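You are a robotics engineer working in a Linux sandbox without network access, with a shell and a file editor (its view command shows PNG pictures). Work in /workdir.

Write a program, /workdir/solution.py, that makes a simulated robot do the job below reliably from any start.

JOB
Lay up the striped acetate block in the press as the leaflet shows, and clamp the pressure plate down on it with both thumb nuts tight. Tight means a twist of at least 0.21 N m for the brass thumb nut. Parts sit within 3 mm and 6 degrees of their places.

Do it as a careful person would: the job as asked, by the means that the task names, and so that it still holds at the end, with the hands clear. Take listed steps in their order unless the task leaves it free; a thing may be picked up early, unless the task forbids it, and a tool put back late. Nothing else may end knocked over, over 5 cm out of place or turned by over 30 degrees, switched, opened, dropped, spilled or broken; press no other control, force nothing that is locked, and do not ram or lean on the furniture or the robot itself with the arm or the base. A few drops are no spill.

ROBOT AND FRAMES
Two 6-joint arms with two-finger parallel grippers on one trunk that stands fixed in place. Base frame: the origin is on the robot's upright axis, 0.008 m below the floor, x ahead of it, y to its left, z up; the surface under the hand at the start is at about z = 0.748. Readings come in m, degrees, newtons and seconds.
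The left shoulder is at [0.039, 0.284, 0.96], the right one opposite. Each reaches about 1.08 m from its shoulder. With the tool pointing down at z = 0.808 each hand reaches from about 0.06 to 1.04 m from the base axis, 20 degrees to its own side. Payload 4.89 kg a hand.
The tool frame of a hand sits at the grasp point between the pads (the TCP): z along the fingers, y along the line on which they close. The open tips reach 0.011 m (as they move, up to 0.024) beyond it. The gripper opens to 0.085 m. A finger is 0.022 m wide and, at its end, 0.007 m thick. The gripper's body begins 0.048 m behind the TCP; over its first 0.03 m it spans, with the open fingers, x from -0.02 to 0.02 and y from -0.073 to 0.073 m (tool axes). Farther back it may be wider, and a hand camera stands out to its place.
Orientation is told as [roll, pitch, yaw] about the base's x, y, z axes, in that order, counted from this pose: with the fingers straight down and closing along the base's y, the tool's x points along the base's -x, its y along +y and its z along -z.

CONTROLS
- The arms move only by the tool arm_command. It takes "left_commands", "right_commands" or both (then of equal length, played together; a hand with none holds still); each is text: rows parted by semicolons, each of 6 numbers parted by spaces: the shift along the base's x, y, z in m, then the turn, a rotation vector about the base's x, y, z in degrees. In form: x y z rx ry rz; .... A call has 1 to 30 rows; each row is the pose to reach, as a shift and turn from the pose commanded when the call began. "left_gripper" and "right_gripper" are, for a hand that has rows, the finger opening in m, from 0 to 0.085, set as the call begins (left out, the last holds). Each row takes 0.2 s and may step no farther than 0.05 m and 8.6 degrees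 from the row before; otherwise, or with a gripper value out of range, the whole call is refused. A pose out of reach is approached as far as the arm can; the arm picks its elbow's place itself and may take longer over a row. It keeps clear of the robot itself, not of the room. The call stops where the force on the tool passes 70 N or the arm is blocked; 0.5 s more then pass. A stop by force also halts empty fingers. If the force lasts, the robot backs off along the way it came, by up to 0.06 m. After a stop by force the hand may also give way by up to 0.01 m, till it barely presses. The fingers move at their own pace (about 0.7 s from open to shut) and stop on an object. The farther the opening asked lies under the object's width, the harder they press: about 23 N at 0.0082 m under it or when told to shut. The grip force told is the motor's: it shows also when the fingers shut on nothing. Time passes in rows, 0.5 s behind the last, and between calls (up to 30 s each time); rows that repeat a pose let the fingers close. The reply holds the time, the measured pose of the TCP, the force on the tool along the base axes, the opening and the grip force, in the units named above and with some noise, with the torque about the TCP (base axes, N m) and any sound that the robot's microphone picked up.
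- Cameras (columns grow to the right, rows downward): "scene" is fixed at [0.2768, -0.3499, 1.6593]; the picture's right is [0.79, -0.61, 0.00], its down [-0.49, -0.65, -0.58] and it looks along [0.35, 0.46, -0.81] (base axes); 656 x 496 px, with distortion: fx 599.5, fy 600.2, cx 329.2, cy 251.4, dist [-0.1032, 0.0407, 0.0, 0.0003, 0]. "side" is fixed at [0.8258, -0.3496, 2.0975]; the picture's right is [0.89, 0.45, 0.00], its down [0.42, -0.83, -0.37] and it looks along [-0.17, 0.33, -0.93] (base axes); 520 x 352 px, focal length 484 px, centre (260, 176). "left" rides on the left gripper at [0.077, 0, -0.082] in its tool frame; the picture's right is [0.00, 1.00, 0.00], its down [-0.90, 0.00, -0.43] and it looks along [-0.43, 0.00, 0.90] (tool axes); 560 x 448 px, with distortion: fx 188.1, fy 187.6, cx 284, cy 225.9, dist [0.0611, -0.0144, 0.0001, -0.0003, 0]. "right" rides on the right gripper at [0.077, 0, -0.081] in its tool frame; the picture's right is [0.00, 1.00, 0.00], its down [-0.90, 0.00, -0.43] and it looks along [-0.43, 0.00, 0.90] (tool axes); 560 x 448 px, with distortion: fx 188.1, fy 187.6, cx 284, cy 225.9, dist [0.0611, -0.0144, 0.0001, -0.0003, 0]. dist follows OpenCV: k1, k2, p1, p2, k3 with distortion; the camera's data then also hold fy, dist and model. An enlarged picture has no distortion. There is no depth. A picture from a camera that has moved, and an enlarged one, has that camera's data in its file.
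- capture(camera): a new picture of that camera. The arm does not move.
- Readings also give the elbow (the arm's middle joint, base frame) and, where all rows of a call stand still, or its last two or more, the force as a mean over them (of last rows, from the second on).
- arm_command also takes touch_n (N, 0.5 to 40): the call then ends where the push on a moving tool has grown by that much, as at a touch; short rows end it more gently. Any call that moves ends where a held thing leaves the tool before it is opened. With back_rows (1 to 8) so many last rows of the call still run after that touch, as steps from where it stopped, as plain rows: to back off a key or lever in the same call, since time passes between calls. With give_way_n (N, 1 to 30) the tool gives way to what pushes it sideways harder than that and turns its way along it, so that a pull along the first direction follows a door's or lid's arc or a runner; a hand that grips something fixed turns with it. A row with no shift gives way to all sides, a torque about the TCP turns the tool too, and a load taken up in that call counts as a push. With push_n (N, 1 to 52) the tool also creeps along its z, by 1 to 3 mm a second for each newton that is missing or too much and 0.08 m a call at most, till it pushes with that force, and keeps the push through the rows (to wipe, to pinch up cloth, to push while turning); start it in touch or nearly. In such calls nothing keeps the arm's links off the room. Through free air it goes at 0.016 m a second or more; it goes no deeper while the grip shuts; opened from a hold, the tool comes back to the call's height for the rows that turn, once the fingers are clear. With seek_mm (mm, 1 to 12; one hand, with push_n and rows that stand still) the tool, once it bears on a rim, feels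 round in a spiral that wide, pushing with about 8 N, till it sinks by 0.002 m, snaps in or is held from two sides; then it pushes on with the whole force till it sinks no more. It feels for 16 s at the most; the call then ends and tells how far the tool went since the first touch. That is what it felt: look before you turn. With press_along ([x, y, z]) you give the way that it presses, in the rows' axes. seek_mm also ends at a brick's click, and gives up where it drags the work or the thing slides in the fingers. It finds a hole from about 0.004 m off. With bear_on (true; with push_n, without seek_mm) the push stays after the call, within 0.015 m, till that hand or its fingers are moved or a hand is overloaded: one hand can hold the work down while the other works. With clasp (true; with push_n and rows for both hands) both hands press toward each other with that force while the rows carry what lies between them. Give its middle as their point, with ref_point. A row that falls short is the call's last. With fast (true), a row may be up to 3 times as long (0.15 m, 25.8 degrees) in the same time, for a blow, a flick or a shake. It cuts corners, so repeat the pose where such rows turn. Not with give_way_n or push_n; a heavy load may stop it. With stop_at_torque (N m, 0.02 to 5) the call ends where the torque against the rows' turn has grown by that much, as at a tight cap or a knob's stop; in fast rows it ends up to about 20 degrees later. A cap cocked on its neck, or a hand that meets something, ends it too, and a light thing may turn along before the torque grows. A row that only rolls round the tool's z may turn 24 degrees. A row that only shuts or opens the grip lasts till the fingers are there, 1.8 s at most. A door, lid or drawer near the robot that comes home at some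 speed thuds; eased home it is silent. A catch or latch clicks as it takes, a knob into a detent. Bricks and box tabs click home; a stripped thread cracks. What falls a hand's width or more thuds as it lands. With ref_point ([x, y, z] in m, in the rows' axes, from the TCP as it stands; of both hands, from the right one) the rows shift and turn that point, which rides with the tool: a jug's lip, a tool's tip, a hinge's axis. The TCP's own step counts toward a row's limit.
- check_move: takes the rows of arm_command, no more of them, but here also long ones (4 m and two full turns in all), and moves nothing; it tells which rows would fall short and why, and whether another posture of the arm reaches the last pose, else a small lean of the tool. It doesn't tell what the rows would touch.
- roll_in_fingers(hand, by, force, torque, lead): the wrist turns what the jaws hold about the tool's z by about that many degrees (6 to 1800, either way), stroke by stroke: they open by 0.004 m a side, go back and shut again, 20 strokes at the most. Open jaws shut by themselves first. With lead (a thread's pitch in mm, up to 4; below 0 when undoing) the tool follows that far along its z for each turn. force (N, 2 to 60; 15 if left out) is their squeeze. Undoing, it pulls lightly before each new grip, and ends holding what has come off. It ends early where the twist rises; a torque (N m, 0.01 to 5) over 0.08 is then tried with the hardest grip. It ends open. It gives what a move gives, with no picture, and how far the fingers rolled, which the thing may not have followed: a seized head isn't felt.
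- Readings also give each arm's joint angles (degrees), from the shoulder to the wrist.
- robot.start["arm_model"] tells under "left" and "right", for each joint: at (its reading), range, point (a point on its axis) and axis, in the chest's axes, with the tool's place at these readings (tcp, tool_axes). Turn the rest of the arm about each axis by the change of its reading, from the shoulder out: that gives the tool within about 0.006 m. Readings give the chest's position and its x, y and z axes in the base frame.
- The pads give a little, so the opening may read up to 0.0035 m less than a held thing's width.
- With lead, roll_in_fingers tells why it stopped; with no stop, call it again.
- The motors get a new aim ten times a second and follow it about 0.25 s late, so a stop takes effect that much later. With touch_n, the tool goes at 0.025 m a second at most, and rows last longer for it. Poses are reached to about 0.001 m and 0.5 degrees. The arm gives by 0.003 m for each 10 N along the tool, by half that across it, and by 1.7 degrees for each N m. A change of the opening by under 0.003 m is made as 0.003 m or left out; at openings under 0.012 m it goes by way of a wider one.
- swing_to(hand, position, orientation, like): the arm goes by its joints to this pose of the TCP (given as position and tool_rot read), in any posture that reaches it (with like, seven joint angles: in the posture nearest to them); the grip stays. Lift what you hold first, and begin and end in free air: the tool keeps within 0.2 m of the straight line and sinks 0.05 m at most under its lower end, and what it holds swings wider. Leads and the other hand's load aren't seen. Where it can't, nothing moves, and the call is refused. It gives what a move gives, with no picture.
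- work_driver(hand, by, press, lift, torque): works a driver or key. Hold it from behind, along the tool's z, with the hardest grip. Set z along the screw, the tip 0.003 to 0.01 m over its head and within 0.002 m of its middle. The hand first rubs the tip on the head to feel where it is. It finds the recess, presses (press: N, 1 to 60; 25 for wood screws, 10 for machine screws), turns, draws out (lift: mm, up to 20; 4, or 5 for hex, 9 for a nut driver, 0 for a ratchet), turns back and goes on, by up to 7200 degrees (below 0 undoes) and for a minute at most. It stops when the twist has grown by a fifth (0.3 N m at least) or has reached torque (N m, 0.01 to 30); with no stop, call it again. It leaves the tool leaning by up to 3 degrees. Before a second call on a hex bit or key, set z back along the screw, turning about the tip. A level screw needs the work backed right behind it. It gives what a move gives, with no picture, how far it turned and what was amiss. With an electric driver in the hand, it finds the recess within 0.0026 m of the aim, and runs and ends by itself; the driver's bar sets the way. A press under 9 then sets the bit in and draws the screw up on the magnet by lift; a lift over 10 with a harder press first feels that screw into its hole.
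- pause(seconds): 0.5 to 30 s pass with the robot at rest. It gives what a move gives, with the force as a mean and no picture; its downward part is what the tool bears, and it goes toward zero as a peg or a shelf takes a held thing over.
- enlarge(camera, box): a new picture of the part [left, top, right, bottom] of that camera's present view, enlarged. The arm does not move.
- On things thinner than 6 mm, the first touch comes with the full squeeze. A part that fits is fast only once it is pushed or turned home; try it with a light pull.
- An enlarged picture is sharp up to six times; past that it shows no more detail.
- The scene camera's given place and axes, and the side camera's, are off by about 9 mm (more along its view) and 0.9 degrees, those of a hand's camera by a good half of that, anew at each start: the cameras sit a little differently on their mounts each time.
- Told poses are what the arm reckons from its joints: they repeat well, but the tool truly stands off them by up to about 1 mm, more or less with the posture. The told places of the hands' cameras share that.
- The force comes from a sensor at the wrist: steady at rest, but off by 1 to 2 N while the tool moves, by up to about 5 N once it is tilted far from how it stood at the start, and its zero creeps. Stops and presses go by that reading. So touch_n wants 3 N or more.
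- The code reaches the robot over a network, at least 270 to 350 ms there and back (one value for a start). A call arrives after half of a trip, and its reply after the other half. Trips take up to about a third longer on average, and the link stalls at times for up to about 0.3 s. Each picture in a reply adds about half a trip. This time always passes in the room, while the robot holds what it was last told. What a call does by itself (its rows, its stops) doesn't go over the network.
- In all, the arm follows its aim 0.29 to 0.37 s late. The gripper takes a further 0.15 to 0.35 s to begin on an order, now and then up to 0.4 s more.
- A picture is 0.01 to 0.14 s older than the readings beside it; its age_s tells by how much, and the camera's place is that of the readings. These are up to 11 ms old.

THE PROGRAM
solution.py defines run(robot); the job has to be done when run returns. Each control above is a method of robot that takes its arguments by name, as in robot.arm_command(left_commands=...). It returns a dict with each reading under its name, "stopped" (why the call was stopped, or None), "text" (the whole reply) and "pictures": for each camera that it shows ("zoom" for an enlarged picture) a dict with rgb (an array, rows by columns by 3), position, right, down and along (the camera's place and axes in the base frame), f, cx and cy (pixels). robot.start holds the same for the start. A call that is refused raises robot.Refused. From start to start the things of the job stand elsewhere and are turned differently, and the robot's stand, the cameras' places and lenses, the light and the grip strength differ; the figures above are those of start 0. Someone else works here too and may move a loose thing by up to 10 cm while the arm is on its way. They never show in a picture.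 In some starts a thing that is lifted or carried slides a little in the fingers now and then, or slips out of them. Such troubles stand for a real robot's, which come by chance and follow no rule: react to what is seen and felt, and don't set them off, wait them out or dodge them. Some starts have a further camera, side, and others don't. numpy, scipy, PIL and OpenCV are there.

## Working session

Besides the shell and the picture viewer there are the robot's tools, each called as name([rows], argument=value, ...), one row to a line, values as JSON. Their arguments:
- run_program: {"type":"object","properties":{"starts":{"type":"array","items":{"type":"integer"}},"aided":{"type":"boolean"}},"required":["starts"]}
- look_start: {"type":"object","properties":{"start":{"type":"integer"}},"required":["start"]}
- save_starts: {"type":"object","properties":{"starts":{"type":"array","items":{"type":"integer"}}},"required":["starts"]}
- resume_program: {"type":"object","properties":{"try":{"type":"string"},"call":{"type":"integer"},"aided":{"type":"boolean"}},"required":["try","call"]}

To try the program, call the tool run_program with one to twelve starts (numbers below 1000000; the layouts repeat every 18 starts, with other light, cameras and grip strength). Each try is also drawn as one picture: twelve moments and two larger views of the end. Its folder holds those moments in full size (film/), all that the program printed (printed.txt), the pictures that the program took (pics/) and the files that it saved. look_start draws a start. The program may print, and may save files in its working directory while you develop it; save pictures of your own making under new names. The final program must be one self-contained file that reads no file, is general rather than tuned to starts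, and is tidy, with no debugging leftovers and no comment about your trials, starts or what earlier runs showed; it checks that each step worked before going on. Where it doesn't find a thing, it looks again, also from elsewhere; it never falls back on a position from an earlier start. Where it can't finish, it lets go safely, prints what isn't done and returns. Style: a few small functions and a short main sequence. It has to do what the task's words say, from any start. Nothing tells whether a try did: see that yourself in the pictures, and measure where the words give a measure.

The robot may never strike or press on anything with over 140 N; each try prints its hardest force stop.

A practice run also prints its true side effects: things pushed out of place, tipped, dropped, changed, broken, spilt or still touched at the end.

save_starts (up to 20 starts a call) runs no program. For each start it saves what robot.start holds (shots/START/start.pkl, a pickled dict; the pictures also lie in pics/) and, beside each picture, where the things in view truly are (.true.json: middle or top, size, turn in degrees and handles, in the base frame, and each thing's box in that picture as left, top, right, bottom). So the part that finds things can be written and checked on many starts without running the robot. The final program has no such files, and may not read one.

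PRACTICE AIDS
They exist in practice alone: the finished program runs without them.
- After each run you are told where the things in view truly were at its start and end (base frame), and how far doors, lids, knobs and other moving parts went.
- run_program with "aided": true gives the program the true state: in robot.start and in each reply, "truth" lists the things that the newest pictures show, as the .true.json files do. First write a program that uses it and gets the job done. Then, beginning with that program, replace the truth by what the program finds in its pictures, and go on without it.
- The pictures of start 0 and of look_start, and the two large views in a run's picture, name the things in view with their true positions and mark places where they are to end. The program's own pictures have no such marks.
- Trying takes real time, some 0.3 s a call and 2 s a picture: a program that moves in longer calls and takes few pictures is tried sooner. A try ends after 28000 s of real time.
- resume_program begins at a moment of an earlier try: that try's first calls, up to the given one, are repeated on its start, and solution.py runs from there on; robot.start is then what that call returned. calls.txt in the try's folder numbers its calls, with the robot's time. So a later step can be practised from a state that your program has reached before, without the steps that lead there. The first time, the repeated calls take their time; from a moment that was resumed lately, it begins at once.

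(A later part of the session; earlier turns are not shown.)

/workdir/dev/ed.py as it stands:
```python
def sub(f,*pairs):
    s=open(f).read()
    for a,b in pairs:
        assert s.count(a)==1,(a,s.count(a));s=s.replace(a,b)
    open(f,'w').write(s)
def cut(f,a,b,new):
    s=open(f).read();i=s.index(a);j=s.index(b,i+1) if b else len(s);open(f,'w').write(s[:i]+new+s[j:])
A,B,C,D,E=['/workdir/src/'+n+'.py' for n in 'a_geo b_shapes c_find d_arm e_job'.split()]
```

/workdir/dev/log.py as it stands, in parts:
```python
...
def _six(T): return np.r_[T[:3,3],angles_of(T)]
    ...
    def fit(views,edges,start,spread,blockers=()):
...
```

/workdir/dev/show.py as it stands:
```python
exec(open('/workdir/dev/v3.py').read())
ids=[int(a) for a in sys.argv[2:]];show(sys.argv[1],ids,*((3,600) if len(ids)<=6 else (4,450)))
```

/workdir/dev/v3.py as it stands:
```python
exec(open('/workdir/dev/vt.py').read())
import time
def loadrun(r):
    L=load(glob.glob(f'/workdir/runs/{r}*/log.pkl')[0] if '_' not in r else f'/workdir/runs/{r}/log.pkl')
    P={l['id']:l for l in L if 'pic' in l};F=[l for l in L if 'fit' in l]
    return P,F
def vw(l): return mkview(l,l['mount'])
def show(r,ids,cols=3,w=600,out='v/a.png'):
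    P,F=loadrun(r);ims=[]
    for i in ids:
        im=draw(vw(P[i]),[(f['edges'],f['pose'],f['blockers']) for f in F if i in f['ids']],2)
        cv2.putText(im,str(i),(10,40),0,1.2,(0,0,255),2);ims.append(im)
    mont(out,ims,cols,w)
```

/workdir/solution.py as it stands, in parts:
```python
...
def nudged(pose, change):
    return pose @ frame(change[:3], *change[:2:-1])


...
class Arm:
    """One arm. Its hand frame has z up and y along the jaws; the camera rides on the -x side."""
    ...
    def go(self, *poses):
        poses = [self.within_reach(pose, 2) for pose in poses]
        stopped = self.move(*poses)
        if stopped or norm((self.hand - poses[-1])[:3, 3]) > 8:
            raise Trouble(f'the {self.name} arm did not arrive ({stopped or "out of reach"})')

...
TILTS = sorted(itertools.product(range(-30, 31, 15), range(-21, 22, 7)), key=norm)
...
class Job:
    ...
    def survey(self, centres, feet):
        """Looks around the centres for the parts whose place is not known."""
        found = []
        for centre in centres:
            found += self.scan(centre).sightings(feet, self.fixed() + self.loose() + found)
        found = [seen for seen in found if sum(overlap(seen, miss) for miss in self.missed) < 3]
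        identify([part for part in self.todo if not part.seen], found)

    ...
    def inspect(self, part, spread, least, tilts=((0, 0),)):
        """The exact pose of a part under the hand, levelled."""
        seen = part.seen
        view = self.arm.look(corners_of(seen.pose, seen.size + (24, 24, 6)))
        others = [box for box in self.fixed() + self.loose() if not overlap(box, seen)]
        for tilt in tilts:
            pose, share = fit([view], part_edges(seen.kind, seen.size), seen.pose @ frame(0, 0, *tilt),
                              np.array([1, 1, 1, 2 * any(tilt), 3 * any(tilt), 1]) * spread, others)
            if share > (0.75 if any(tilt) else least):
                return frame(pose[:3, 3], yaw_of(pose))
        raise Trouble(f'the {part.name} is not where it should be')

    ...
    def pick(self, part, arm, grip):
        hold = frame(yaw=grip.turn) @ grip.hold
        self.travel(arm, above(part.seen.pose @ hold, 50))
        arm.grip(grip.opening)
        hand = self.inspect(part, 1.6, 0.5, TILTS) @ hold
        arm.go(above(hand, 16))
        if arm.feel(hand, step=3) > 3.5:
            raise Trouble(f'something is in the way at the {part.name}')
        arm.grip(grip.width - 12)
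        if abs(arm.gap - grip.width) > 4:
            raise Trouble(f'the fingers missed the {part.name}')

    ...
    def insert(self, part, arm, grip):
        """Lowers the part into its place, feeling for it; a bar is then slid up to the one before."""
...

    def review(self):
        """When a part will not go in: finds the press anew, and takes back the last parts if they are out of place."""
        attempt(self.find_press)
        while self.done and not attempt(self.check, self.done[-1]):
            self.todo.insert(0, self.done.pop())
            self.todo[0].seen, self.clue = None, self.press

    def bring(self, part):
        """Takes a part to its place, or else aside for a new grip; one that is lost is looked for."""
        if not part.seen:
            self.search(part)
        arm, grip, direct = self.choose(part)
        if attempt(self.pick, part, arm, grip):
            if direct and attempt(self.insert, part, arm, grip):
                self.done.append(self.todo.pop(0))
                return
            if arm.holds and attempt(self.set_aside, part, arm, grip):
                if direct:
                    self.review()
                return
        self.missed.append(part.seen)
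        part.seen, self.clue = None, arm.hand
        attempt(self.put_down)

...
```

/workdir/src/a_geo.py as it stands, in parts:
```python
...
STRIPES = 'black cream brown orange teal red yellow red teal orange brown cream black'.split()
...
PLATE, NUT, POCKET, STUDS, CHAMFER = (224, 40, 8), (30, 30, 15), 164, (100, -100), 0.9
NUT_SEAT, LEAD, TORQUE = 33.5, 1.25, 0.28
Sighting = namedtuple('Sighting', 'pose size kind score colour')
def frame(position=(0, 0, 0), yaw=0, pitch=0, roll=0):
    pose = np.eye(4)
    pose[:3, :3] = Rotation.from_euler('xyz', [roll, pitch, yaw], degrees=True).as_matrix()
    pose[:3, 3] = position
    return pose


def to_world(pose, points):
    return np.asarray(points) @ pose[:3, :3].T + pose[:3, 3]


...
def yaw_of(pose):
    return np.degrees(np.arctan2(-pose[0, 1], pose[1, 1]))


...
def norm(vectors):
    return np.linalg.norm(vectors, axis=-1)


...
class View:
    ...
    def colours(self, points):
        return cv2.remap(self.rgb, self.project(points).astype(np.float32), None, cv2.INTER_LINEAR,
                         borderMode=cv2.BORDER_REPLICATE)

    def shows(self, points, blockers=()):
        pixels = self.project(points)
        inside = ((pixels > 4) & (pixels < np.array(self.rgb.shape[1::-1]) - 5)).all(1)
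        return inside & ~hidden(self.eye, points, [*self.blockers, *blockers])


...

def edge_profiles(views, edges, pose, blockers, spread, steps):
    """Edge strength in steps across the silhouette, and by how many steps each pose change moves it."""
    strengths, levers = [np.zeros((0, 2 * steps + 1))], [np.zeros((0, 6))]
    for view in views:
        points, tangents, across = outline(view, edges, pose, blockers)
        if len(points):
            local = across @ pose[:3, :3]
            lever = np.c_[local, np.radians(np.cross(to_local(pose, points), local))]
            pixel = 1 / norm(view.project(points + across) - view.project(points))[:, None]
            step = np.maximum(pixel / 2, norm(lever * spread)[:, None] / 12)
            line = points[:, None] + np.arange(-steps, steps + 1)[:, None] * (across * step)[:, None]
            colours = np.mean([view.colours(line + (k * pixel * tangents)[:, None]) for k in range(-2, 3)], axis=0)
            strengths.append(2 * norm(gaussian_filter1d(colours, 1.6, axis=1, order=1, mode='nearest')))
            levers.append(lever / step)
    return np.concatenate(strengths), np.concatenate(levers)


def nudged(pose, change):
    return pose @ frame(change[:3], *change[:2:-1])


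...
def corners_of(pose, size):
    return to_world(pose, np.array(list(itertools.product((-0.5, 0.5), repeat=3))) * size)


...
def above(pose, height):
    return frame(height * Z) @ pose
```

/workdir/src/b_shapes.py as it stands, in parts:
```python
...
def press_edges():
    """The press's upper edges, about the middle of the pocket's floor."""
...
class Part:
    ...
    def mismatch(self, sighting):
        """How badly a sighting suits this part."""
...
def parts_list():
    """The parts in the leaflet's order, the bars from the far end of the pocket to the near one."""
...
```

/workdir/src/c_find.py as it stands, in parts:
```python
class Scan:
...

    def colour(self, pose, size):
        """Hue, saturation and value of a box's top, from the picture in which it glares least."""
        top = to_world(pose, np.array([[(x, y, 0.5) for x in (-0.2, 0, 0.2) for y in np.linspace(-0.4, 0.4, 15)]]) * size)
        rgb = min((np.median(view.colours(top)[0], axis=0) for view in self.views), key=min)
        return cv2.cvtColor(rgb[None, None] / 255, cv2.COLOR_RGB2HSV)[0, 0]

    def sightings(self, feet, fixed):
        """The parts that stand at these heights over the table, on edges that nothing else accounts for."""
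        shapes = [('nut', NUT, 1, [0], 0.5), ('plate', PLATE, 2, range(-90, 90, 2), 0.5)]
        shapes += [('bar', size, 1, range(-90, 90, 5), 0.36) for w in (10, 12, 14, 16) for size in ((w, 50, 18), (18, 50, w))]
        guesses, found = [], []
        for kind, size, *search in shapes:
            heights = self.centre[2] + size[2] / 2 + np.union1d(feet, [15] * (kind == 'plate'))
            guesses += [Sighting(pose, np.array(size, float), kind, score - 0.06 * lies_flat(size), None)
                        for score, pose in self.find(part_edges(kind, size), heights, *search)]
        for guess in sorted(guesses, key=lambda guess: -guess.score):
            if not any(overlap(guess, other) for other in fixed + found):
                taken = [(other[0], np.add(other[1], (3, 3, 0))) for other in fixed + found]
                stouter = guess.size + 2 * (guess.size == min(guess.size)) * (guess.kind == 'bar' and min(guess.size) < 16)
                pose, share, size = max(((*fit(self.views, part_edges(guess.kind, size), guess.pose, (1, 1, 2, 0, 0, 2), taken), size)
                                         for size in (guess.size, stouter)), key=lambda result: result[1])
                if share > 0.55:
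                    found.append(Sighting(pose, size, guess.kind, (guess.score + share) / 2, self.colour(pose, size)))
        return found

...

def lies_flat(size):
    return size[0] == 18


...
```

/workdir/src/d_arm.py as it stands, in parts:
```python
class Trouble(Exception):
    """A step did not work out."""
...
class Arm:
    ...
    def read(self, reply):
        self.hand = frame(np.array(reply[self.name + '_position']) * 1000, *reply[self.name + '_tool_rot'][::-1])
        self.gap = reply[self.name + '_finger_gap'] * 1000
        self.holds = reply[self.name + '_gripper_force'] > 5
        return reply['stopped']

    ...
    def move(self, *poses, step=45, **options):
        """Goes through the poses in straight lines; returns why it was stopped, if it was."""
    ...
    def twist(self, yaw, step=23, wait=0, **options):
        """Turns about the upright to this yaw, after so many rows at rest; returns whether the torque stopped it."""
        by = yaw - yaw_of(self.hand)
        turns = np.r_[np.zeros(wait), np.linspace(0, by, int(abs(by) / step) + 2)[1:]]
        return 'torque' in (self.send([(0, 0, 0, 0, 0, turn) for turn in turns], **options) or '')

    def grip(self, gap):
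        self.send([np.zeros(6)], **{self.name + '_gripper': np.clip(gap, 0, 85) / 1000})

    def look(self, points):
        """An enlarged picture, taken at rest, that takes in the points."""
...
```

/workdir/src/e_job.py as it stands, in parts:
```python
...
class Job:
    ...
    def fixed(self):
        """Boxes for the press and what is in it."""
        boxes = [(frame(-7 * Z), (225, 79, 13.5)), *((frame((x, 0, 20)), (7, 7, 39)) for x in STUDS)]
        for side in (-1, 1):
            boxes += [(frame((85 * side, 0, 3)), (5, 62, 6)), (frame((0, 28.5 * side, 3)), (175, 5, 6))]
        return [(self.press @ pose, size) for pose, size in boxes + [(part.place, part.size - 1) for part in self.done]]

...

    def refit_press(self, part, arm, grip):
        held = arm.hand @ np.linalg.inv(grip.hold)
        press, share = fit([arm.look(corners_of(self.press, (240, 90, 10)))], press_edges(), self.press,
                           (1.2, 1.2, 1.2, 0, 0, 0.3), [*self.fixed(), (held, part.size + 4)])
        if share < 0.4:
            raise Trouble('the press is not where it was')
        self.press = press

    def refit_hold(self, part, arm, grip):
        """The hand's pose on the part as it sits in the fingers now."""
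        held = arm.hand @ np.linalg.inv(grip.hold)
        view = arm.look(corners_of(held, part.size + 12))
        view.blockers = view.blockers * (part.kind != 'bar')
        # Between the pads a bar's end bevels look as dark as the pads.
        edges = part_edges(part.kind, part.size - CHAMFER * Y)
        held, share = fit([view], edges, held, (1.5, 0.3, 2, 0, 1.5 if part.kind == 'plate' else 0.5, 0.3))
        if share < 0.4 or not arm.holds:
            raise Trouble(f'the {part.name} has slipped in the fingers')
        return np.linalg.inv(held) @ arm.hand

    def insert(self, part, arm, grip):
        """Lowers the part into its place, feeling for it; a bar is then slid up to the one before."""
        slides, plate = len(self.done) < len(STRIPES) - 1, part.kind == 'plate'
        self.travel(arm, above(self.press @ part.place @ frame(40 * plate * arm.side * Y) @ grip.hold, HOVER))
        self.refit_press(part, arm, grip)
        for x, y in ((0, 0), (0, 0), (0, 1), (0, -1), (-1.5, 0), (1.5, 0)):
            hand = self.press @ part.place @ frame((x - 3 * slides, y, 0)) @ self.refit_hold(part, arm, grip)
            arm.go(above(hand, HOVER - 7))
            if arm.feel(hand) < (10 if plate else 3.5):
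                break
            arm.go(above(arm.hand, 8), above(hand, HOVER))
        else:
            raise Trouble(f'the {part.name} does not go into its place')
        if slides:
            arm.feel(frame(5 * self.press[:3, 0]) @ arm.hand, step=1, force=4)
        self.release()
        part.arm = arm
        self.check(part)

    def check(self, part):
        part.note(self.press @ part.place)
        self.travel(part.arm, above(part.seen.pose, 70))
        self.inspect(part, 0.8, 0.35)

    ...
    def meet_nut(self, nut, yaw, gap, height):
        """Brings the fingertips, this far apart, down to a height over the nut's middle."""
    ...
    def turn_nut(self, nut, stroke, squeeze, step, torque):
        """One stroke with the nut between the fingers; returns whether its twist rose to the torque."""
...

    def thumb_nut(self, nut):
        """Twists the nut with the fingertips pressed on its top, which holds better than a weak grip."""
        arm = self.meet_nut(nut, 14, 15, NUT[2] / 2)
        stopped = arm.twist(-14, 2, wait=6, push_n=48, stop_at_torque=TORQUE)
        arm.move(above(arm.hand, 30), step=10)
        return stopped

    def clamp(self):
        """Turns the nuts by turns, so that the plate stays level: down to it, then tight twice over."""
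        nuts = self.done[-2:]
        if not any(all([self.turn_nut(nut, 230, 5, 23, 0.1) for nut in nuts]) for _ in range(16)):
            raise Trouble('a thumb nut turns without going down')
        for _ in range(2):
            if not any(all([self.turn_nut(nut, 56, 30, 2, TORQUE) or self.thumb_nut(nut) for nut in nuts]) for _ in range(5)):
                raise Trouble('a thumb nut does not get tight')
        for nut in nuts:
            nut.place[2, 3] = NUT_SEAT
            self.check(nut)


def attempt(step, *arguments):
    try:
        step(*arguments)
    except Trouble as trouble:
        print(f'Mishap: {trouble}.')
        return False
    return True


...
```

```bash
cd /workdir && grep -v "turn_nut.* 230 \|gripper': 0.025\|_torque': 0.1}" runs/023*/out.txt | sed 's/(\(left\|right\) hand): the \(force\|torque\).*//; s/F \[.*\] T/T/' | cut -c1-150 | head -120
```

```text
bring #3 t=563 brown bar
search #3 t=563 brown bar
survey #3 t=563 [array([772.6, 175.2, 818.3])] range(0, 40, 5)
   bro[678. 116. 745.]0L cre[804. -73. 752.]0 bla[ 770. -137.  753.]0 pre[863. 470. 758.]0 thu[931. -98. 751.]0 thu[922. -19. 751.]0
pick #13 t=577 brown bar left turn0 lean-20 open58.0
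   fit inspect pic3 q=0.56 [-1.3 -0.1  0.7 -0.  -0.   0.2] brown [-1.1  0.7  1.1] 90
   #20 l {'gripper': 0.038} [666.  115.3 766.2  -0.2 -20.2   5.7] T 0.05 gap 49.9 24.4 
set_aside #20 t=615 brown bar left turn0 lean-20 open58.0
   #22 l {'touch_n': 5} [568.  121.6 765.8   0.1  55.1  90. ] T -0.25 gap 49.9 23.6 stopped in row 10 
   short 28.0
bring #24 t=625 brown bar
pick #24 t=625 brown bar left turn180 lean0 open58.0
   fit inspect pic4 q=0.76 [ 4.2 -0.7  0.3 -0.   0.  -0.4] brown [ 5.1 -1.3 -0.8] 165
   #31 l {'gripper': 0.038} [568.2 114.5 768.8   0.2  -0.4 -90.5] T 0.01 gap 49.9 23.9 
insert #31 t=640 brown bar left turn180 lean0 open58.0
   fit refit_press pic5 q=0.88 [ 0.2 -0.2  0.2 -0.   0.   0. ] aceta [0.9 0.2 0.5] 0
   fit refit_hold pic6 q=0.74 [-0.8 -0.2 -1.9  0.  -0.4 -0. ] brown [0.3 0.9 0.3] 178
   #39 l {'touch_n': 4} [773.6 176.8 785.1  -0.2   0.4  19.6] T 0.0 gap 49.9 23.8 
check #41 t=658 brown bar
   fit inspect pic7 q=0.76 [-0.1  0.8 -0.2 -0.  -0.   0.1] brown [0.6 0.7 0.3] 180
bring #44 t=661 cream bar
pick #44 t=661 cream bar left turn0 lean0 open58.0
   fit inspect pic8 q=0.80 [ 2.   0.2 -1.1 -0.   0.   0.1] cream [ 1.2  0.  -0.6] 0
   #51 l {'gripper': 0.038} [799.3 -76.9 773.5  -0.2   0.   47.2] T 0.0 gap 49.9 24.2 
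insert #51 t=673 cream bar left turn0 lean0 open58.0
   fit refit_press pic9 q=0.93 [-0.3  0.1  0.  -0.   0.  -0. ] aceta [0.6 0.3 0.5] 0
   fit refit_hold pic10 q=0.72 [-0.1  0.1  0.3  0.  -0.  -0. ] cream [-0.1  1.   0.2] 0
   #59 l {'touch_n': 4} [760.7 171.5 782.9   0.1   0.2  19.5] T -0.04 gap 49.9 24.8 
check #61 t=690 cream bar
   fit inspect pic11 q=0.78 [-0.2 -0.1  0.1 -0.  -0.   0.3] cream [0.1 1.  0.7] 0
bring #64 t=693 black bar
pick #64 t=693 black bar right turn0 lean0 open58.0
   fit inspect pic12 q=0.70 [-0.2  0.8 -0.3  0.  -0.  -0.3] black [-0.2 -0.   0.3] 0
   #72 r {'gripper': 0.038} [ 771.  -132.2  773.6   -0.2    0.2  -85.4] T 0.02 gap 49.9 23.7 
insert #72 t=711 black bar right turn0 lean0 open58.0
   fit refit_press pic13 q=0.99 [-0.4 -0.9  0.1 -0.   0.  -0.1] aceta [ 0.2 -0.6  0.6] 0
   fit refit_hold pic14 q=0.76 [-0.7  0.1 -0.   0.  -0.4 -0.1] black [-0.4  0.2  1. ] 1
check #81 t=728 black bar
   fit inspect pic15 q=0.55 [ 0.3 -0.   0.3 -0.   0.   0.3] black [ 0.8 -0.1  0.9] 0
bring #84 t=731 pressure plate
pick #84 t=731 pressure plate left turn0 lean0 open52.0
   fit inspect pic16 q=0.89 [-0.4  0.7  0.2  0.  -0.   0. ] press [-2.   0.1  0.8] 0
   #92 l {'gripper': 0.028} [863.4 469.9 778.3   0.3   0.1 -85.6] T 0.03 gap 40.0 23.9 
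insert #92 t=749 pressure plate left turn0 lean0 open52.0
   fit refit_press pic17 q=0.00 [-0. -0.  0.  0.  0. -0.] aceta [ 0.2 -0.6  0.6] 0
Mishap: the press is not where it was.
set_aside #95 t=756 pressure plate left turn0 lean0 open52.0
   #97 l {'touch_n': 5} [567.6 105.3 763.7  -0.1  -0.1  90.2] T -0.01 gap 40.0 23.5 stopped in row 10 
   short 25.9
review #99 t=766
find_press #99 t=766
   fit find_press pic18 q=0.69 [-0.5 -0.1  2.2 -0.   0.  -0.6] aceta [ 0.8  0.5 -0.1] 0
check #109 t=782 black bar
   fit inspect pic21 q=0.57 [ 0.6 -0.4 -0.1  0.   0.   0.1] black [ 1.8  0.4 -0.2] 0
bring #113 t=795 pressure plate
pick #113 t=795 pressure plate left turn0 lean0 open52.0
   fit inspect pic22 q=0.93 [ 0.7 -0.3  0.6  0.  -0.   0.1] press [ 0.7 -0.9  0.4] 0
   #121 l {'gripper': 0.028} [568.3 106.1 762.5  -0.1  -0.1  90.1] T 0.0 gap 40.0 23.7 
insert #121 t=814 pressure plate left turn0 lean0 open52.0
   fit refit_press pic23 q=0.87 [-0.1 -0.6 -1.   0.  -0.  -0. ] aceta [ 0.7 -0.1 -1.1] 0
   fit refit_hold pic24 q=0.84 [ 0.3  0.2 -0.2  0.  -0.1 -0.1] press [0.8 1.4 3.2] 0
   #128 l {'touch_n': 5} [824.  193.4 796.7   0.    0.   19.6] T 0.0 gap 40.0 24.4 stopped in row 15 
   short 4.1
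check #130 t=830 pressure plate
   fit inspect pic25 q=0.80 [ 0.2  0.2  1.7  0.  -0.   0.1] press [0.3 1.4 0.5] 0
bring #133 t=833 thumb nut
pick #133 t=833 thumb nut right turn0 lean-20 open42.0
   fit inspect pic26 q=0.73 [ 1.   0.6 -0.1  0.  -0.  -0. ] brass [ 10.2 -79.2   1.2] 0
   #141 r {'gripper': 0.018} [924.2 -97.3 769.8  -0.2 -19.8   0.1] T 0.04 gap 29.4 23.7 
set_aside #141 t=851 thumb nut right turn0 lean-20 open42.0
   #143 r {'touch_n': 5} [567.2 113.2 765.   -0.1 -19.9 -89.9] T -0.01 gap 29.4 23.6 stopped in row 11 
   short 27.1
bring #145 t=862 thumb nut
pick #145 t=862 thumb nut left turn90 lean0 open42.0
   fit inspect pic27 q=0.72 [-1.   0.5 -0.4  0.  -0.  -0. ] black [  62.  -184.9  -16.1] 0
   #153 l {'gripper': 0.018} [568.4 105.5 765.5   0.1   0.1  -0.3] T -0.01 gap 29.4 24.0 
insert #153 t=880 thumb nut left turn90 lean0 open42.0
   fit refit_press pic28 q=0.98 [ 0.6  0.7  0.7  0.  -0.   0. ] aceta [ 1.3  0.6 -0.4] 0
   fit refit_hold pic29 q=0.60 [-0.4  0.   1.1 -0.  -0.2 -0. ] black [25.1  0.8 68.1] 0
   #160 l {'touch_n': 5} [918.5 228.  812.7   0.   -0.2  19.4] T -0.01 gap 29.4 23.8 stopped in row 14 
check #162 t=896 thumb nut
   fit inspect pic30 q=0.80 [-0.   0.4 -0.6 -0.  -0.   0. ] black [26.   1.  31.5] 0
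bring #165 t=899 thumb nut
pick #165 t=899 thumb nut right turn0 lean-20 open42.0
   fit inspect pic31 q=0.69 [ 1.   0.5 -0.2  0.  -0.  -0. ] brass [0.6 0.  1.2] 0
   #173 r {'gripper': 0.018} [914.4 -18.2 770.6   0.3 -19.8  -0.2] T 0.07 gap 29.4 23.4 
set_aside #173 t=917 thumb nut right turn0 lean-20 open42.0
   #175 r {'touch_n': 5} [567.7 112.7 765.5  -0.5 -20.1 -89.7] T 0.01 gap 29.4 24.2 stopped in row 11 
   short 27.6
bring #177 t=928 thumb nut
pick #177 t=928 thumb nut left turn90 lean0 open42.0
   fit inspect pic32 q=0.75 [ 0.   0.6 -0.3  0.  -0.  -0. ] brass [-0.9  1.2 -0. ] 0
   #185 l {'gripper': 0.018} [568.2 104.9 765.9  -0.2  -0.3  -0.4] T -0.01 gap 29.4 24.0 
insert #185 t=945 thumb nut left turn90 lean0 open42.0
   fit refit_press pic33 q=0.90 [-0.5 -0.1  0.5 -0.   0.   0.1] aceta [0.7 0.5 0. ] 0
   fit refit_hold pic34 q=0.67 [ 0.1 -0.1  0.4 -0.  -0.2 -0. ] brass [0.8 0.3 0.1] 0
check #194 t=960 thumb nut
   fit inspect pic35 q=0.59 [ 0.2  0.2 -0.2 -0.  -0.   0. ] brass [0.6 0.3 0.3] 0
clamp #197 t=963
turn_nut #338 t=1276 thumb nut 56 30 2 0.28
   #343 l {'gripper': 0.0} [917.7 227.5 805.6  -0.1   0.   28.5] T -0.01 gap 30.1 24.2 
   #344 l {'_torque': 0.28} [917.7 227.5 805.5  -0.1   0.   18.5] T -0.11 gap 30.1 23.6 stopped in row 6 
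turn_nut #345 t=1288 thumb nut 56 30 2 0.28
   #350 l {'gripper': 0.0} [728.8 160.2 806.3   0.3   0.3  27.9] T -0.05 gap 30.1 23.8 
   #351 l {'_torque': 0.28} [729.3 160.9 806.1   0.    0.2 -27.6] T 0.1 gap 30.1 23.9 
thumb_nut #352 t=1308 thumb nut
   #358 l {'push_n': 48, '_torque': 0.28} [730.4 159.6 817.1   0.    0.   10.1] T -0.06 gap 8.3 0.6 stopped in row 9 
turn_nut #359 t=1321 thumb nut 56 30 2 0.28
   #365 l {'gripper': 0.0} [917.4 227.3 805.5  -0.1   0.   27.8] T 0.01 gap 30.1 23.6 
   #366 l {'_torque': 0.28} [917.5 227.8 805.4   0.1   0.1 -18.8] T -0.15 gap 30.1 24.3 stopped in row 25 
turn_nut #367 t=1341 thumb nut 56 30 2 0.28
   #372 l {'gripper': 0.0} [729.3 160.6 805.9  -0.3  -0.1  28.1] T -0.03 gap 30.1 24.0 
   #373 l {'_torque': 0.28} [728.9 160.9 805.7  -0.1   0.  -27.6] T 0.13 gap 30.1 24.3 
thumb_nut #374 t=1362 thumb nut
   #380 l {'push_n': 48, '_torque': 0.28} [730.9 159.8 816.7   0.    0.2   8.8] T 0.0 gap 15.4 2.3 stopped in row 10 
check #381 t=1375 thumb nut
   fit inspect pic36 q=0.77 [ 0.4  0.2 -0.2  0.  -0.   0. ] black [25.8  0.9 24.4] 0
check #384 t=1378 thumb nut
   fit inspect pic37 q=0.71 [ 0.4  0.1  0.   0.  -0.  -0. ] brass [0.8 0.2 0.6] 0
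END real 899
```

```bash
cd /workdir && python dev/show.py 023 3 4 17 23 15 18
```

```text
(no output)
```

View /workdir/v/a.png

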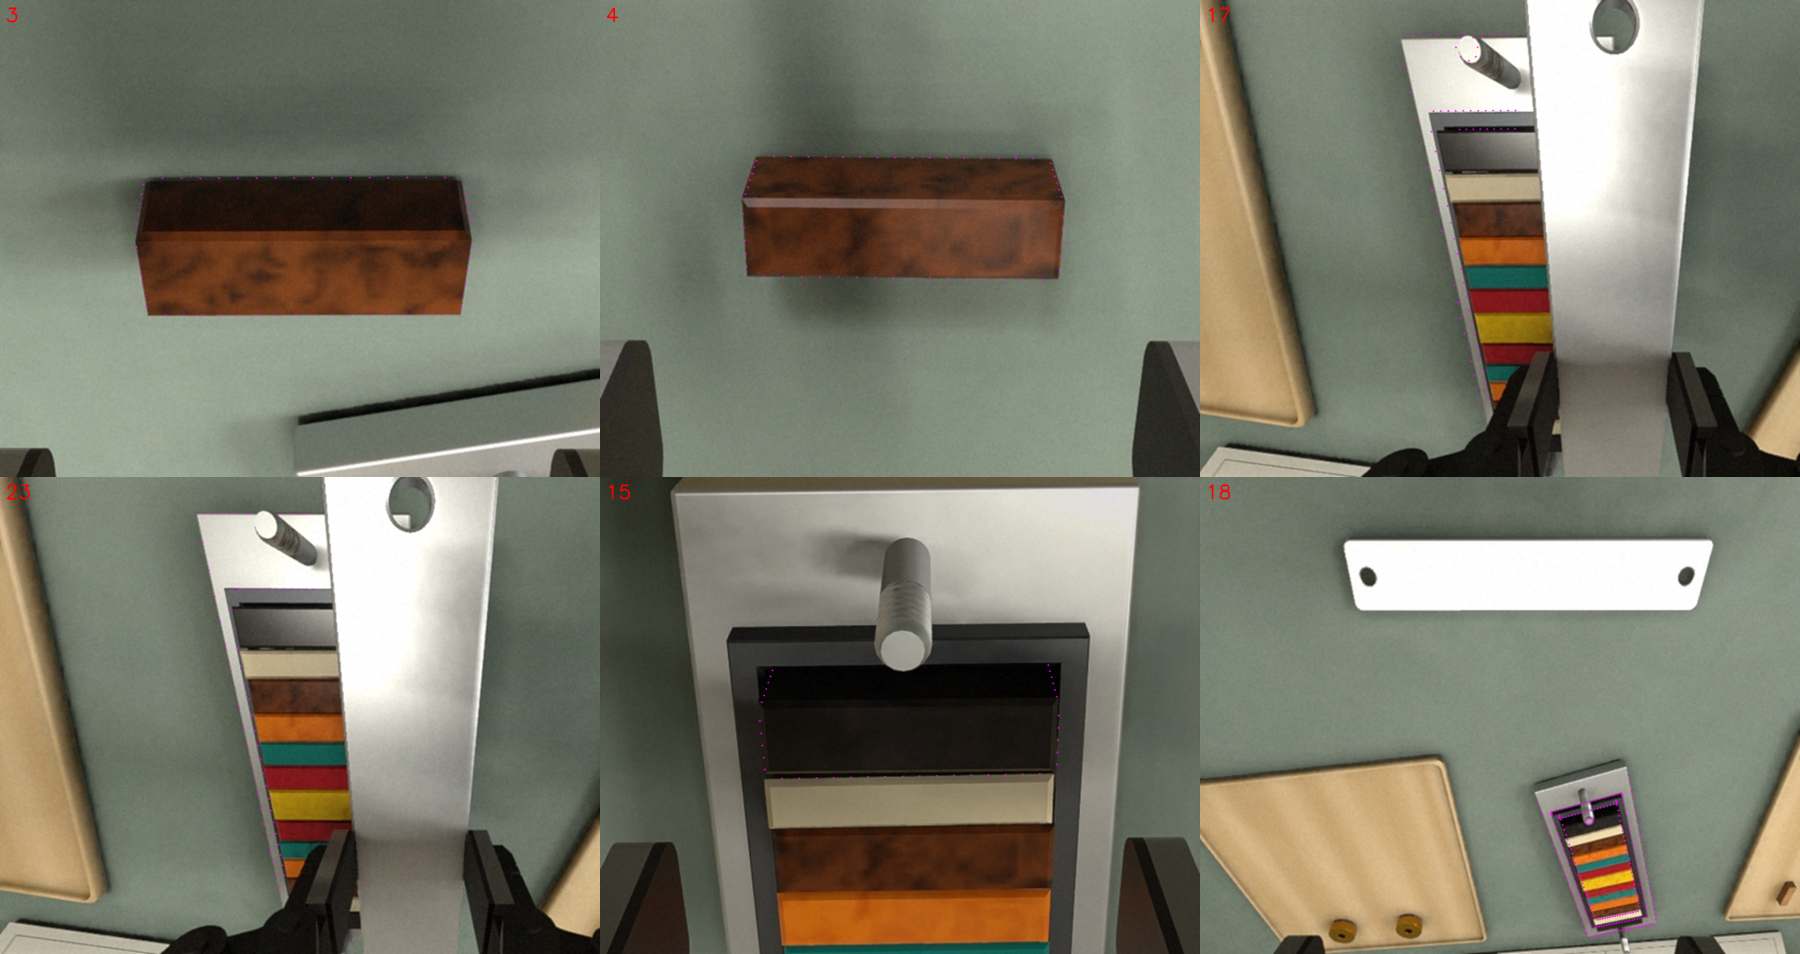

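```bash
cd /workdir && cat > dev/t_press.py <<'E'
exec(open('dev/v3.py').read())
from collections import defaultdict
R=defaultdict(list)
for r in sorted(glob.glob('runs/020*'))+['runs/023_start9','runs/017_start40']:
    P,F=loadrun(r[5:])
    for k,f in enumerate(F):
        if f['fit'] in('refit_press','aim') and len(f['edges'])==len(press_edges()):
            l=P[f['ids'][0]];v=vw(l);t=[t for t in l['truth'] if t['name']=='acetate press']
            if not t: continue
            c=np.array(t[0]['centre'])*1000-13*Z;bl=f['blockers'];kind={228:'plate',34:'nut'}.get(int(bl[-1][1][0]),'bar')+f['fit'][:3]
            bl=bl[:-1]+[(bl[-1][0],bl[-1][1]-2)]
            e=press_edges();e=e[v.shows(to_world(f['start'],e[:,0]),bl)]
            p,q=fit([v],e,f['start'],f['spread']);a=(p[:3,3]-c)@p[:3,:3];b=(f['pose'][:3,3]-c)@p[:3,:3]
            g=F[k+1];l2=P[g['ids'][0]];h=min((g['pose'][:3,3]-np.array(t['centre'])*1000 for t in l2['truth']),key=norm)@p[:3,:3]
            if norm(h)<8 and g['fit']!='find_press': R[kind].append(np.r_[q,a-h,a[2],f['q'],b-h,b[2]])
            if 'plate' in kind: print(r[5:],l['id'],np.r_[q,a,f['q'],b,h],round(yaw_of(p)-yaw_of(f['start']),2))
for k,a in R.items(): print(k,len(a),np.mean(a,0),np.std(a,0),np.min(a,0)[0])
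E
python dev/t_press.py
```

```text
020_start0 71 [ 0.74 -0.09 -0.96 -0.19  0.89 -0.68 -0.72  0.18  0.19 -0.07 -0.31] -0.04
020_start12 72 [ 0.63 -0.22  0.03 -1.06  0.53  0.11  0.37  0.41 -0.11  0.54  0.29] -0.1
020_start13 73 [ 0.66  0.06 -0.3   1.15  0.72 -0.1  -0.39  0.95  0.61  0.03  0.19] 0.0
020_start15 69 [ 0.71 -0.12 -0.92 -1.83  0.64 -0.49 -0.58 -1.13  0.85  0.37  2.24] 0.06
020_start2 71 [ 0.76  0.21 -1.16 -2.69  0.71  0.12 -0.82 -1.92  0.62  0.59  1.08] 0.13
020_start37 73 [ 0.67 -0.13 -1.22 -1.47  0.77 -0.36 -1.21 -1.24  0.02 -0.33  2.89] 0.07
020_start5 76 [ 0.72 -0.14  0.13 -0.66  0.69 -0.05  0.29 -0.36  0.07  0.07  1.34] 0.16
023_start9 17 [ 0.65  0.58  0.03 -0.4   0.    0.22 -0.56  0.6  -0.13  0.8  -9.14] 0.03
023_start9 23 [ 0.65  1.23  0.41 -0.09  0.87  0.67 -0.09 -1.14  0.82  1.35  3.16] -0.08
017_start40 68 [ 0.92  1.28 -0.15 -0.04  0.82  0.59 -0.52 -2.02  1.09 -0.18  1.43] -0.09
017_start40 70 [ 1.    1.21 -0.18 -0.08  0.81  0.55 -0.55 -2.01  0.72  0.4   1.61] -0.11
017_start40 72 [ 0.85  0.62 -0.74 -1.99  0.95  0.55 -0.7  -2.01  0.94 -0.22  1.68] -0.04
017_start40 74 [ 1.    1.24 -0.03 -0.28  0.94  0.63 -0.37 -2.04  1.15  0.44  1.64] -0.1
017_start40 76 [ 0.97  1.08  0.   -0.25  0.94  0.69  0.01 -0.32  0.88  0.22  1.26] -0.1
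017_start40 78 [ 0.88  0.5  -0.71 -1.9   0.94  0.43 -0.6  -1.96  1.23  0.21  1.85] -0.03
017_start40 81 [ 0.94  1.21  0.04 -0.21  0.94  0.58 -0.31 -2.06  0.57  0.4   2.38] -0.1
017_start40 83 [ 0.94  1.03 -0.29 -0.37  0.94  0.74 -0.27 -0.46  0.87 -0.59  2.  ] -0.12
barref 104 [ 0.85 -0.34 -0.17  0.11 -0.15  0.85 -0.34 -0.16  0.08 -0.17] [0.07 0.68 0.36 0.91 0.65 0.08 0.69 0.36 0.92 0.65] 0.6538277439414764
plateref 8 [ 0.69 -0.29 -0.82 -2.22 -0.86  0.73 -0.48 -0.71 -1.89 -0.53] [0.05 0.37 0.53 1.87 1.11 0.11 0.46 0.54 1.97 0.92] 0.6282915954327665
nutref 7 [ 0.85 -0.76 -0.02 -0.12 -0.47  0.87 -0.75 -0.03 -0.09 -0.45] [0.09 0.47 0.3  0.66 0.61 0.08 0.47 0.29 0.67 0.61] 0.6816291759411494
baraim 13 [ 0.87  0.01 -0.25 -0.16 -0.35  0.85  0.08 -0.24 -0.22 -0.42] [0.07 0.55 0.34 0.41 1.16 0.08 0.63 0.34 0.47 1.15] 0.7423312883435583
plateaim 8 [ 0.94  0.09 -0.34 -2.37 -0.64  0.91 -0.34 -0.5  -3.34 -1.61] [0.05 0.41 0.36 0.86 0.76 0.05 0.25 0.39 0.84 0.71] 0.8484848484848485
nutaim 1 [ 0.87  0.05  0.51 -1.85 -0.85  0.85 -0.22  0.51 -2.01 -1.01] [0. 0. 0. 0. 0. 0. 0. 0. 0. 0.] 0.8723404255319149
```

```bash
cd /workdir && python - <<'EOF'
exec(open('/workdir/dev/ed.py').read())
cut(E,"    def refit_press(","    def refit_hold(",'''    def refit_press(self, part, arm, grip):
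        view, edges = arm.look(corners_of(self.press, (240, 90, 10))), press_edges()
        held = (arm.hand @ np.linalg.inv(grip.hold), part.size + 2)
        edges = edges[view.shows(to_world(self.press, edges[:, 0]), [*self.fixed(), held])]
        press, share = fit([view], edges, self.press, (1.2, 1.2, 1.2, 0, 0, 0.3))
        if share < 0.4:
            raise Trouble('the press is not where it was')
        self.press = press

''')
sub(E,("slides, plate = len(self.done) < len(STRIPES) - 1, part.kind == 'plate'","slides = len(self.done) < len(STRIPES) - 1"),
(" @ frame(40 * plate * arm.side * Y)",""),("(10 if plate else 3.5)","(10 if part.kind == 'plate' else 3.5)"))
cut(E,"    def thumb_nut(","def attempt(",'''    def thumb_nut(self, nut):
        """Twists a nut with the fingertips pressed on it, which slips less than a grip; returns whether it was tight."""
        arm = self.meet_nut(nut, 15, 15, NUT[2] / 2)
        tight = arm.twist(-15, 2, wait=6, push_n=46, stop_at_torque=TORQUE) and yaw_of(arm.hand) > 7
        arm.move(above(arm.hand, 30), step=10)
        return tight

    def clamp(self):
        """Works the nuts by turns, so that the plate stays level: runs them down, then twists until neither yields."""
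        nuts = self.done[-2:]
        if not any(all([self.turn_nut(nut, 230, 5, 23, 0.1) for nut in nuts]) for _ in range(16)):
            raise Trouble('a thumb nut turns without going down')
        for nut in nuts:
            self.turn_nut(nut, 56, 30, 2, TORQUE)
        if not any(all([self.thumb_nut(nut) for nut in nuts]) and turn for turn in range(8)):
            raise Trouble('a thumb nut does not get tight')
        for nut in nuts:
            nut.place[2, 3] = NUT_SEAT
            self.check(nut)


''')
EOF
cat > dev/t_step.py <<'E'
exec(open('dev/v3.py').read())
from collections import defaultdict
src=open('src/a_geo.py').read();i=src.index('def edge_profiles');j=src.index('def nudged')
D=[]
for r in sorted(glob.glob('runs/020*'))+['runs/023_start9']:
    P,F=loadrun(r[5:]);prev=None
    for k,f in enumerate(F):
        if f['fit'] in('inspect','refit_hold') and not f['spread'][3] and f['q']>0 and f['ids'][0]<90:
            l=P[f['ids'][0]];t=min(l['truth'],key=lambda t:norm(f['pose'][:3,3]-np.array(t['centre'])*1000))
            if norm(f['pose'][:3,3]-np.array(t['centre'])*1000)<5: D.append(((f['fit'],f['spread'][0],t['name'].split()[-1]),l,f,np.array(t['centre'])*1000))
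for ms in map(float,sys.argv[1:]):
    exec(src[i:j].replace("np.maximum(pixel / 2, norm(lever * spread)[:, None] / 12)",f"np.maximum(pixel / 2, norm(lever * spread)[:, None] / 12).clip({ms})"))
    R=defaultdict(list)
    for key,l,f,c in D:
        v=vw(l)
        if key[0]=='refit_hold' and key[2]=='bar': v.blockers=[]
        p,q=fit([v],f['edges'],f['start'],f['spread'],f['blockers']);n=fit([v],f['edges'],f['start']@frame((-16,0,0)),f['spread'],f['blockers'])[1]
        R[key].append(np.r_[q,n,(p[:3,3]-c)@p[:3,:3]])
    for k,a in sorted(R.items()): a=np.array(a);print(ms,*k,len(a),'q',np.percentile(a[:,0],[0,5,50]),'neg',np.percentile(a[:,1],[50,95,100]),a[:,2:].mean(0),a[:,2:].std(0))
E
python dev/t_step.py 0 0.14 0.2
```

```text
0.0 inspect 0.8 bar 105 q [0.44 0.59 0.77] neg [0.55 0.77 0.82] [-0.06  0.02  0.09] [0.64 0.53 0.6 ]
0.0 inspect 0.8 nut 13 q [0.59 0.66 0.75] neg [0.15 0.22 0.22] [ 0.21 -0.1  -0.39] [0.45 0.36 0.65]
0.0 inspect 0.8 plate 8 q [0.67 0.68 0.78] neg [0.39 0.52 0.52] [0.02 0.4  0.35] [0.38 0.44 0.43]
0.0 inspect 1.6 bar 143 q [0.56 0.61 0.78] neg [0.33 0.4  0.58] [0.04 0.08 0.02] [0.65 0.53 0.57]
0.0 inspect 1.6 nut 13 q [0.66 0.66 0.75] neg [0.11 0.16 0.16] [-0.02  0.14 -0.68] [0.55 0.62 1.1 ]
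0.0 inspect 1.6 plate 9 q [0.88 0.88 0.89] neg [0.56 0.58 0.59] [-0.38  0.    0.44] [0.74 0.43 0.39]
0.0 refit_hold 1.5 bar 110 q [0.57 0.66 0.76] neg [0.35 0.53 0.63] [ 0.13  0.   -0.29] [0.63 0.49 0.79]
0.0 refit_hold 1.5 nut 7 q [0.67 0.67 0.7 ] neg [0.17 0.23 0.24] [ 0.41 -0.2  -0.36] [0.38 0.37 0.7 ]
0.0 refit_hold 1.5 plate 8 q [0.8  0.8  0.83] neg [0.71 0.87 0.9 ] [0.37 0.32 1.37] [0.33 0.5  1.21]
0.14 inspect 0.8 bar 105 q [0.47 0.6  0.83] neg [0.6  0.82 0.84] [-0.07  0.03  0.07] [0.61 0.47 0.57]
0.14 inspect 0.8 nut 13 q [0.73 0.75 0.88] neg [0.2  0.28 0.32] [ 0.14 -0.11 -0.31] [0.49 0.36 0.62]
0.14 inspect 0.8 plate 8 q [0.67 0.68 0.78] neg [0.39 0.52 0.52] [0.02 0.4  0.35] [0.38 0.44 0.43]
0.14 inspect 1.6 bar 143 q [0.71 0.8  0.97] neg [0.34 0.45 0.58] [-0.    0.06  0.23] [0.66 0.53 0.62]
0.14 inspect 1.6 nut 13 q [0.83 0.84 0.92] neg [0.13 0.23 0.25] [-0.    0.13 -0.72] [0.55 0.61 1.14]
0.14 inspect 1.6 plate 9 q [0.88 0.88 0.89] neg [0.56 0.58 0.59] [-0.38  0.    0.44] [0.74 0.43 0.39]
0.14 refit_hold 1.5 bar 110 q [0.62 0.72 0.79] neg [0.4  0.59 0.65] [-0.02 -0.04 -0.09] [0.62 0.49 0.77]
0.14 refit_hold 1.5 nut 7 q [0.86 0.86 0.9 ] neg [0.24 0.36 0.37] [ 0.46 -0.2  -0.47] [0.34 0.36 0.73]
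0.14 refit_hold 1.5 plate 8 q [0.78 0.79 0.84] neg [0.73 0.88 0.9 ] [0.4  0.32 1.37] [0.36 0.49 1.22]
0.2 inspect 0.8 bar 105 q [0.45 0.64 0.89] neg [0.63 0.82 0.82] [-0.06  0.04  0.02] [0.61 0.46 0.59]
0.2 inspect 0.8 nut 13 q [0.73 0.73 0.85] neg [0.2  0.3  0.31] [ 0.06 -0.11 -0.22] [0.52 0.36 0.61]
0.2 inspect 0.8 plate 8 q [0.67 0.67 0.79] neg [0.4  0.52 0.52] [0.03 0.39 0.33] [0.38 0.44 0.43]
0.2 inspect 1.6 bar 143 q [0.7 0.8 1. ] neg [0.36 0.47 0.6 ] [-0.03  0.05  0.3 ] [0.68 0.53 0.6 ]
0.2 inspect 1.6 nut 13 q [0.91 0.91 0.94] neg [0.15 0.24 0.25] [-0.02  0.1  -0.7 ] [0.55 0.57 1.18]
0.2 inspect 1.6 plate 9 q [0.88 0.88 0.89] neg [0.56 0.59 0.6 ] [-0.35  0.    0.42] [0.73 0.43 0.39]
0.2 refit_hold 1.5 bar 110 q [0.52 0.68 0.86] neg [0.42 0.6  0.67] [-0.13 -0.04  0.04] [0.66 0.49 0.71]
0.2 refit_hold 1.5 nut 7 q [0.86 0.87 0.9 ] neg [0.29 0.36 0.37] [ 0.44 -0.18 -0.47] [0.33 0.37 0.77]
0.2 refit_hold 1.5 plate 8 q [0.85 0.86 0.9 ] neg [0.73 0.91 0.95] [0.37 0.31 1.37] [0.35 0.5  1.19]
```

```bash
cd /workdir && python - <<'EOF'
exec(open('/workdir/dev/ed.py').read())
sub(A,("np.maximum(pixel / 2, norm(lever * spread)[:, None] / 12)","np.maximum(pixel / 2, norm(lever * spread)[:, None] / 12).clip(0.16)"))
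cut(C,"    def colour(","    def sightings(","")
sub(C,("self.colour(pose, size)))","top_colour(self.views, pose, size)))"),("def lies_flat(",'''def top_colour(views, pose, size):
    """Hue, saturation and value of a box's top, from the picture in which it glares least."""
    top = to_world(pose, np.array([[(x, y, 0.5) for x in (-0.2, 0, 0.2) for y in np.linspace(-0.4, 0.4, 15)]]) * size)
    rgb = min((np.median(view.colours(top)[0], axis=0) for view in views), key=min)
    return cv2.cvtColor(rgb[None, None] / 255, cv2.COLOR_RGB2HSV)[0, 0]


def lies_flat('''))
EOF
cat > dev/t_col.py <<'E'
exec(open('dev/v3.py').read())
from collections import defaultdict
R=defaultdict(list);PL=parts_list()
for r in [r for a in sys.argv[1:] for r in sorted(glob.glob(f'runs/{a}*'))]:
    P,F=loadrun(r[5:]);n=0
    for f in F:
        if f['fit']=='inspect' and f['spread'][0]<1 and n<13:
            p=PL[n];v=vw(P[f['ids'][0]]);q=PL[min(n+1,12)];n+=1
            c=top_colour([v],f['start'],p.size);m=p.mismatch(Sighting(0,p.size,'bar',1,c))
            c2=top_colour([v],f['start']@np.linalg.inv(p.place)@q.place,q.size)
            R[p.name].append(np.r_[m,c]);R['neg '+q.name]+=[np.r_[q.mismatch(Sighting(0,q.size,'bar',1,c2)),c2]]*(n<13)
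            if m>12: print(r,f['ids'],p.name,c,m)
for k,a in sorted(R.items()): a=np.array(a);print(k,len(a),np.percentile(a[:,0],[0,50,100]),a[:,1:].min(0),a[:,1:].max(0))
E
python dev/t_col.py 017 020
```

```text
runs/017_start0 [21] cream bar [37.34  0.32  0.53] 12.150770229580191
runs/017_start0 [33] teal bar [167.28   0.65   0.29] 17.06084295241085
runs/017_start40 [41] yellow bar [47.98  0.98  0.63] 15.408094530657333
runs/020_start0 [33] teal bar [168.68   0.7    0.31] 14.846462603069872
runs/020_start0 [41] yellow bar [42.36  0.88  0.61] 13.39382007163778
runs/020_start0 [45] red bar [357.58   0.85   0.39] 15.465561983503582
runs/020_start0 [53] teal bar [169.46   0.74   0.24] 23.18395226036218
runs/020_start0 [61] brown bar [19.06  0.76  0.22] 12.044694177516083
runs/020_start0 [65] cream bar [35.97  0.33  0.52] 12.867281421647197
runs/020_start0 [69] black bar [28.93  0.36  0.08] 13.238489895900829
runs/020_start12 [38] teal bar [174.69   0.7    0.28] 15.679328070195172
runs/020_start12 [42] red bar [6.91 0.94 0.43] 15.065384166723032
runs/020_start12 [46] yellow bar [46.73  0.98  0.54] 19.82839221818967
runs/020_start12 [50] red bar [6.84 0.95 0.43] 15.100368611833176
runs/020_start12 [58] orange bar [27.04  0.99  0.53] 12.269476693302233
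black bar 20 [ 0.33  2.23 13.24] [0.   0.07 0.08] [357.07   0.39   0.3 ]
brown bar 20 [ 0.05  1.74 12.04] [12.69  0.58  0.22] [25.59  0.8   0.54]
cream bar 19 [ 0.01  2.34 12.87] [23.53  0.11  0.52] [54.72  0.4   1.  ]
neg black bar 8 [ 4.06  9.43 21.67] [26.43  0.05  0.25] [354.53   0.46   0.6 ]
neg brown bar 21 [ 2.64  8.9  19.02] [11.25  0.16  0.23] [61.32  0.84  0.75]
neg cream bar 21 [ 36.61  64.16 107.43] [4.39 0.02 0.09] [351.     0.57   0.28]
neg orange bar 21 [ 19.58  70.6  267.51] [5.37 0.25 0.14] [183.71   0.58   0.41]
neg red bar 21 [ 38.44 102.5  368.89] [35.56  0.33  0.15] [188.77   0.82   0.81]
neg teal bar 21 [292.86 644.05 811.06] [1.18 0.53 0.18] [359.94   0.82   0.73]
neg yellow bar 11 [16.35 29.05 87.29] [0.42 0.07 0.22] [344.61   0.72   0.65]
orange bar 21 [ 0.06  2.64 12.27] [20.09  0.77  0.53] [29.66  0.99  1.  ]
red bar 21 [ 0.64  4.09 15.47] [0.41 0.7  0.39] [358.42   0.95   0.88]
teal bar 21 [ 0.53  6.1  23.18] [167.28   0.59   0.24] [187.68   0.87   0.59]
yellow bar 10 [ 1.47  8.05 19.83] [42.36  0.71  0.54] [50.93  0.98  1.  ]
```

```bash
cd /workdir && python - <<'EOF'
exec(open('/workdir/dev/ed.py').read())
cut(E,"    def review(","    def bring(",'''    def review(self):
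        """When a part will not go in: finds the press anew, and takes back the last bar if it has been upset."""
        attempt(self.find_press)
        if 0 < len(self.done) <= len(STRIPES):
            last = self.done.pop()
            self.todo.insert(0, last)
            last.seen = None
            self.survey([self.press[:3, 3]], [14])
            if not last.seen or norm((last.seen.pose - self.press @ last.place)[:3, 3]) < 4:
                self.done.append(self.todo.pop(0))

''')
sub(E,("self.inspect(part, 1.6, 0.5, TILTS)","self.inspect(part, 1.6, 0.6, TILTS)"),("(0.75 if any(tilt) else least)","(0.78 if any(tilt) else least)"))
EOF
cat > dev/drop.py <<'E'


def _drops(P):
    rng=np.random.default_rng();go=Arm.go;count={}
    def g(arm,*poses):
        f=sys._getframe(2);part=f.f_locals.get('part')
        if arm.holds and sys._getframe(1).f_code.co_name=='travel' and part and count.get(id(part),0)<1 and rng.random()<P[part.kind]:
            count[id(part)]=1;c=np.array([_six(p) for p in poses[:-1]]);s=np.r_[0,np.cumsum(norm(np.diff(c,axis=0))+1e-6)];u=rng.random()*s[-1]
            p=np.array([np.interp(u,s,c[:,k]) for k in range(6)]);p[4]+=rng.uniform(-1,1)*{'bar':35,'nut':20,'plate':4}[part.kind];p[3]+=rng.uniform(-8,8)
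            arm.move(poses[0],nudged(np.eye(4),p));gap=arm.gap;arm.grip(gap+14);arm.grip(gap-10)
            r=arm.robot.capture(camera='scene')
            print('DROP',part.name,p,[(t['name'][:5],np.round(np.array(t['centre'])*1000).tolist(),t['tilt']) for t in r.get('truth',[]) if part.name[:3] in t['name']])
            raise Trouble('dropped on purpose')
        return go(arm,*poses)
    Arm.go=g
E
(cat src/*.py dev/log.py dev/drop.py; echo "_drops(dict(bar=.7,plate=1,nut=1))") > solution.py; python -c "import solution"
```

```text
(no output)
```

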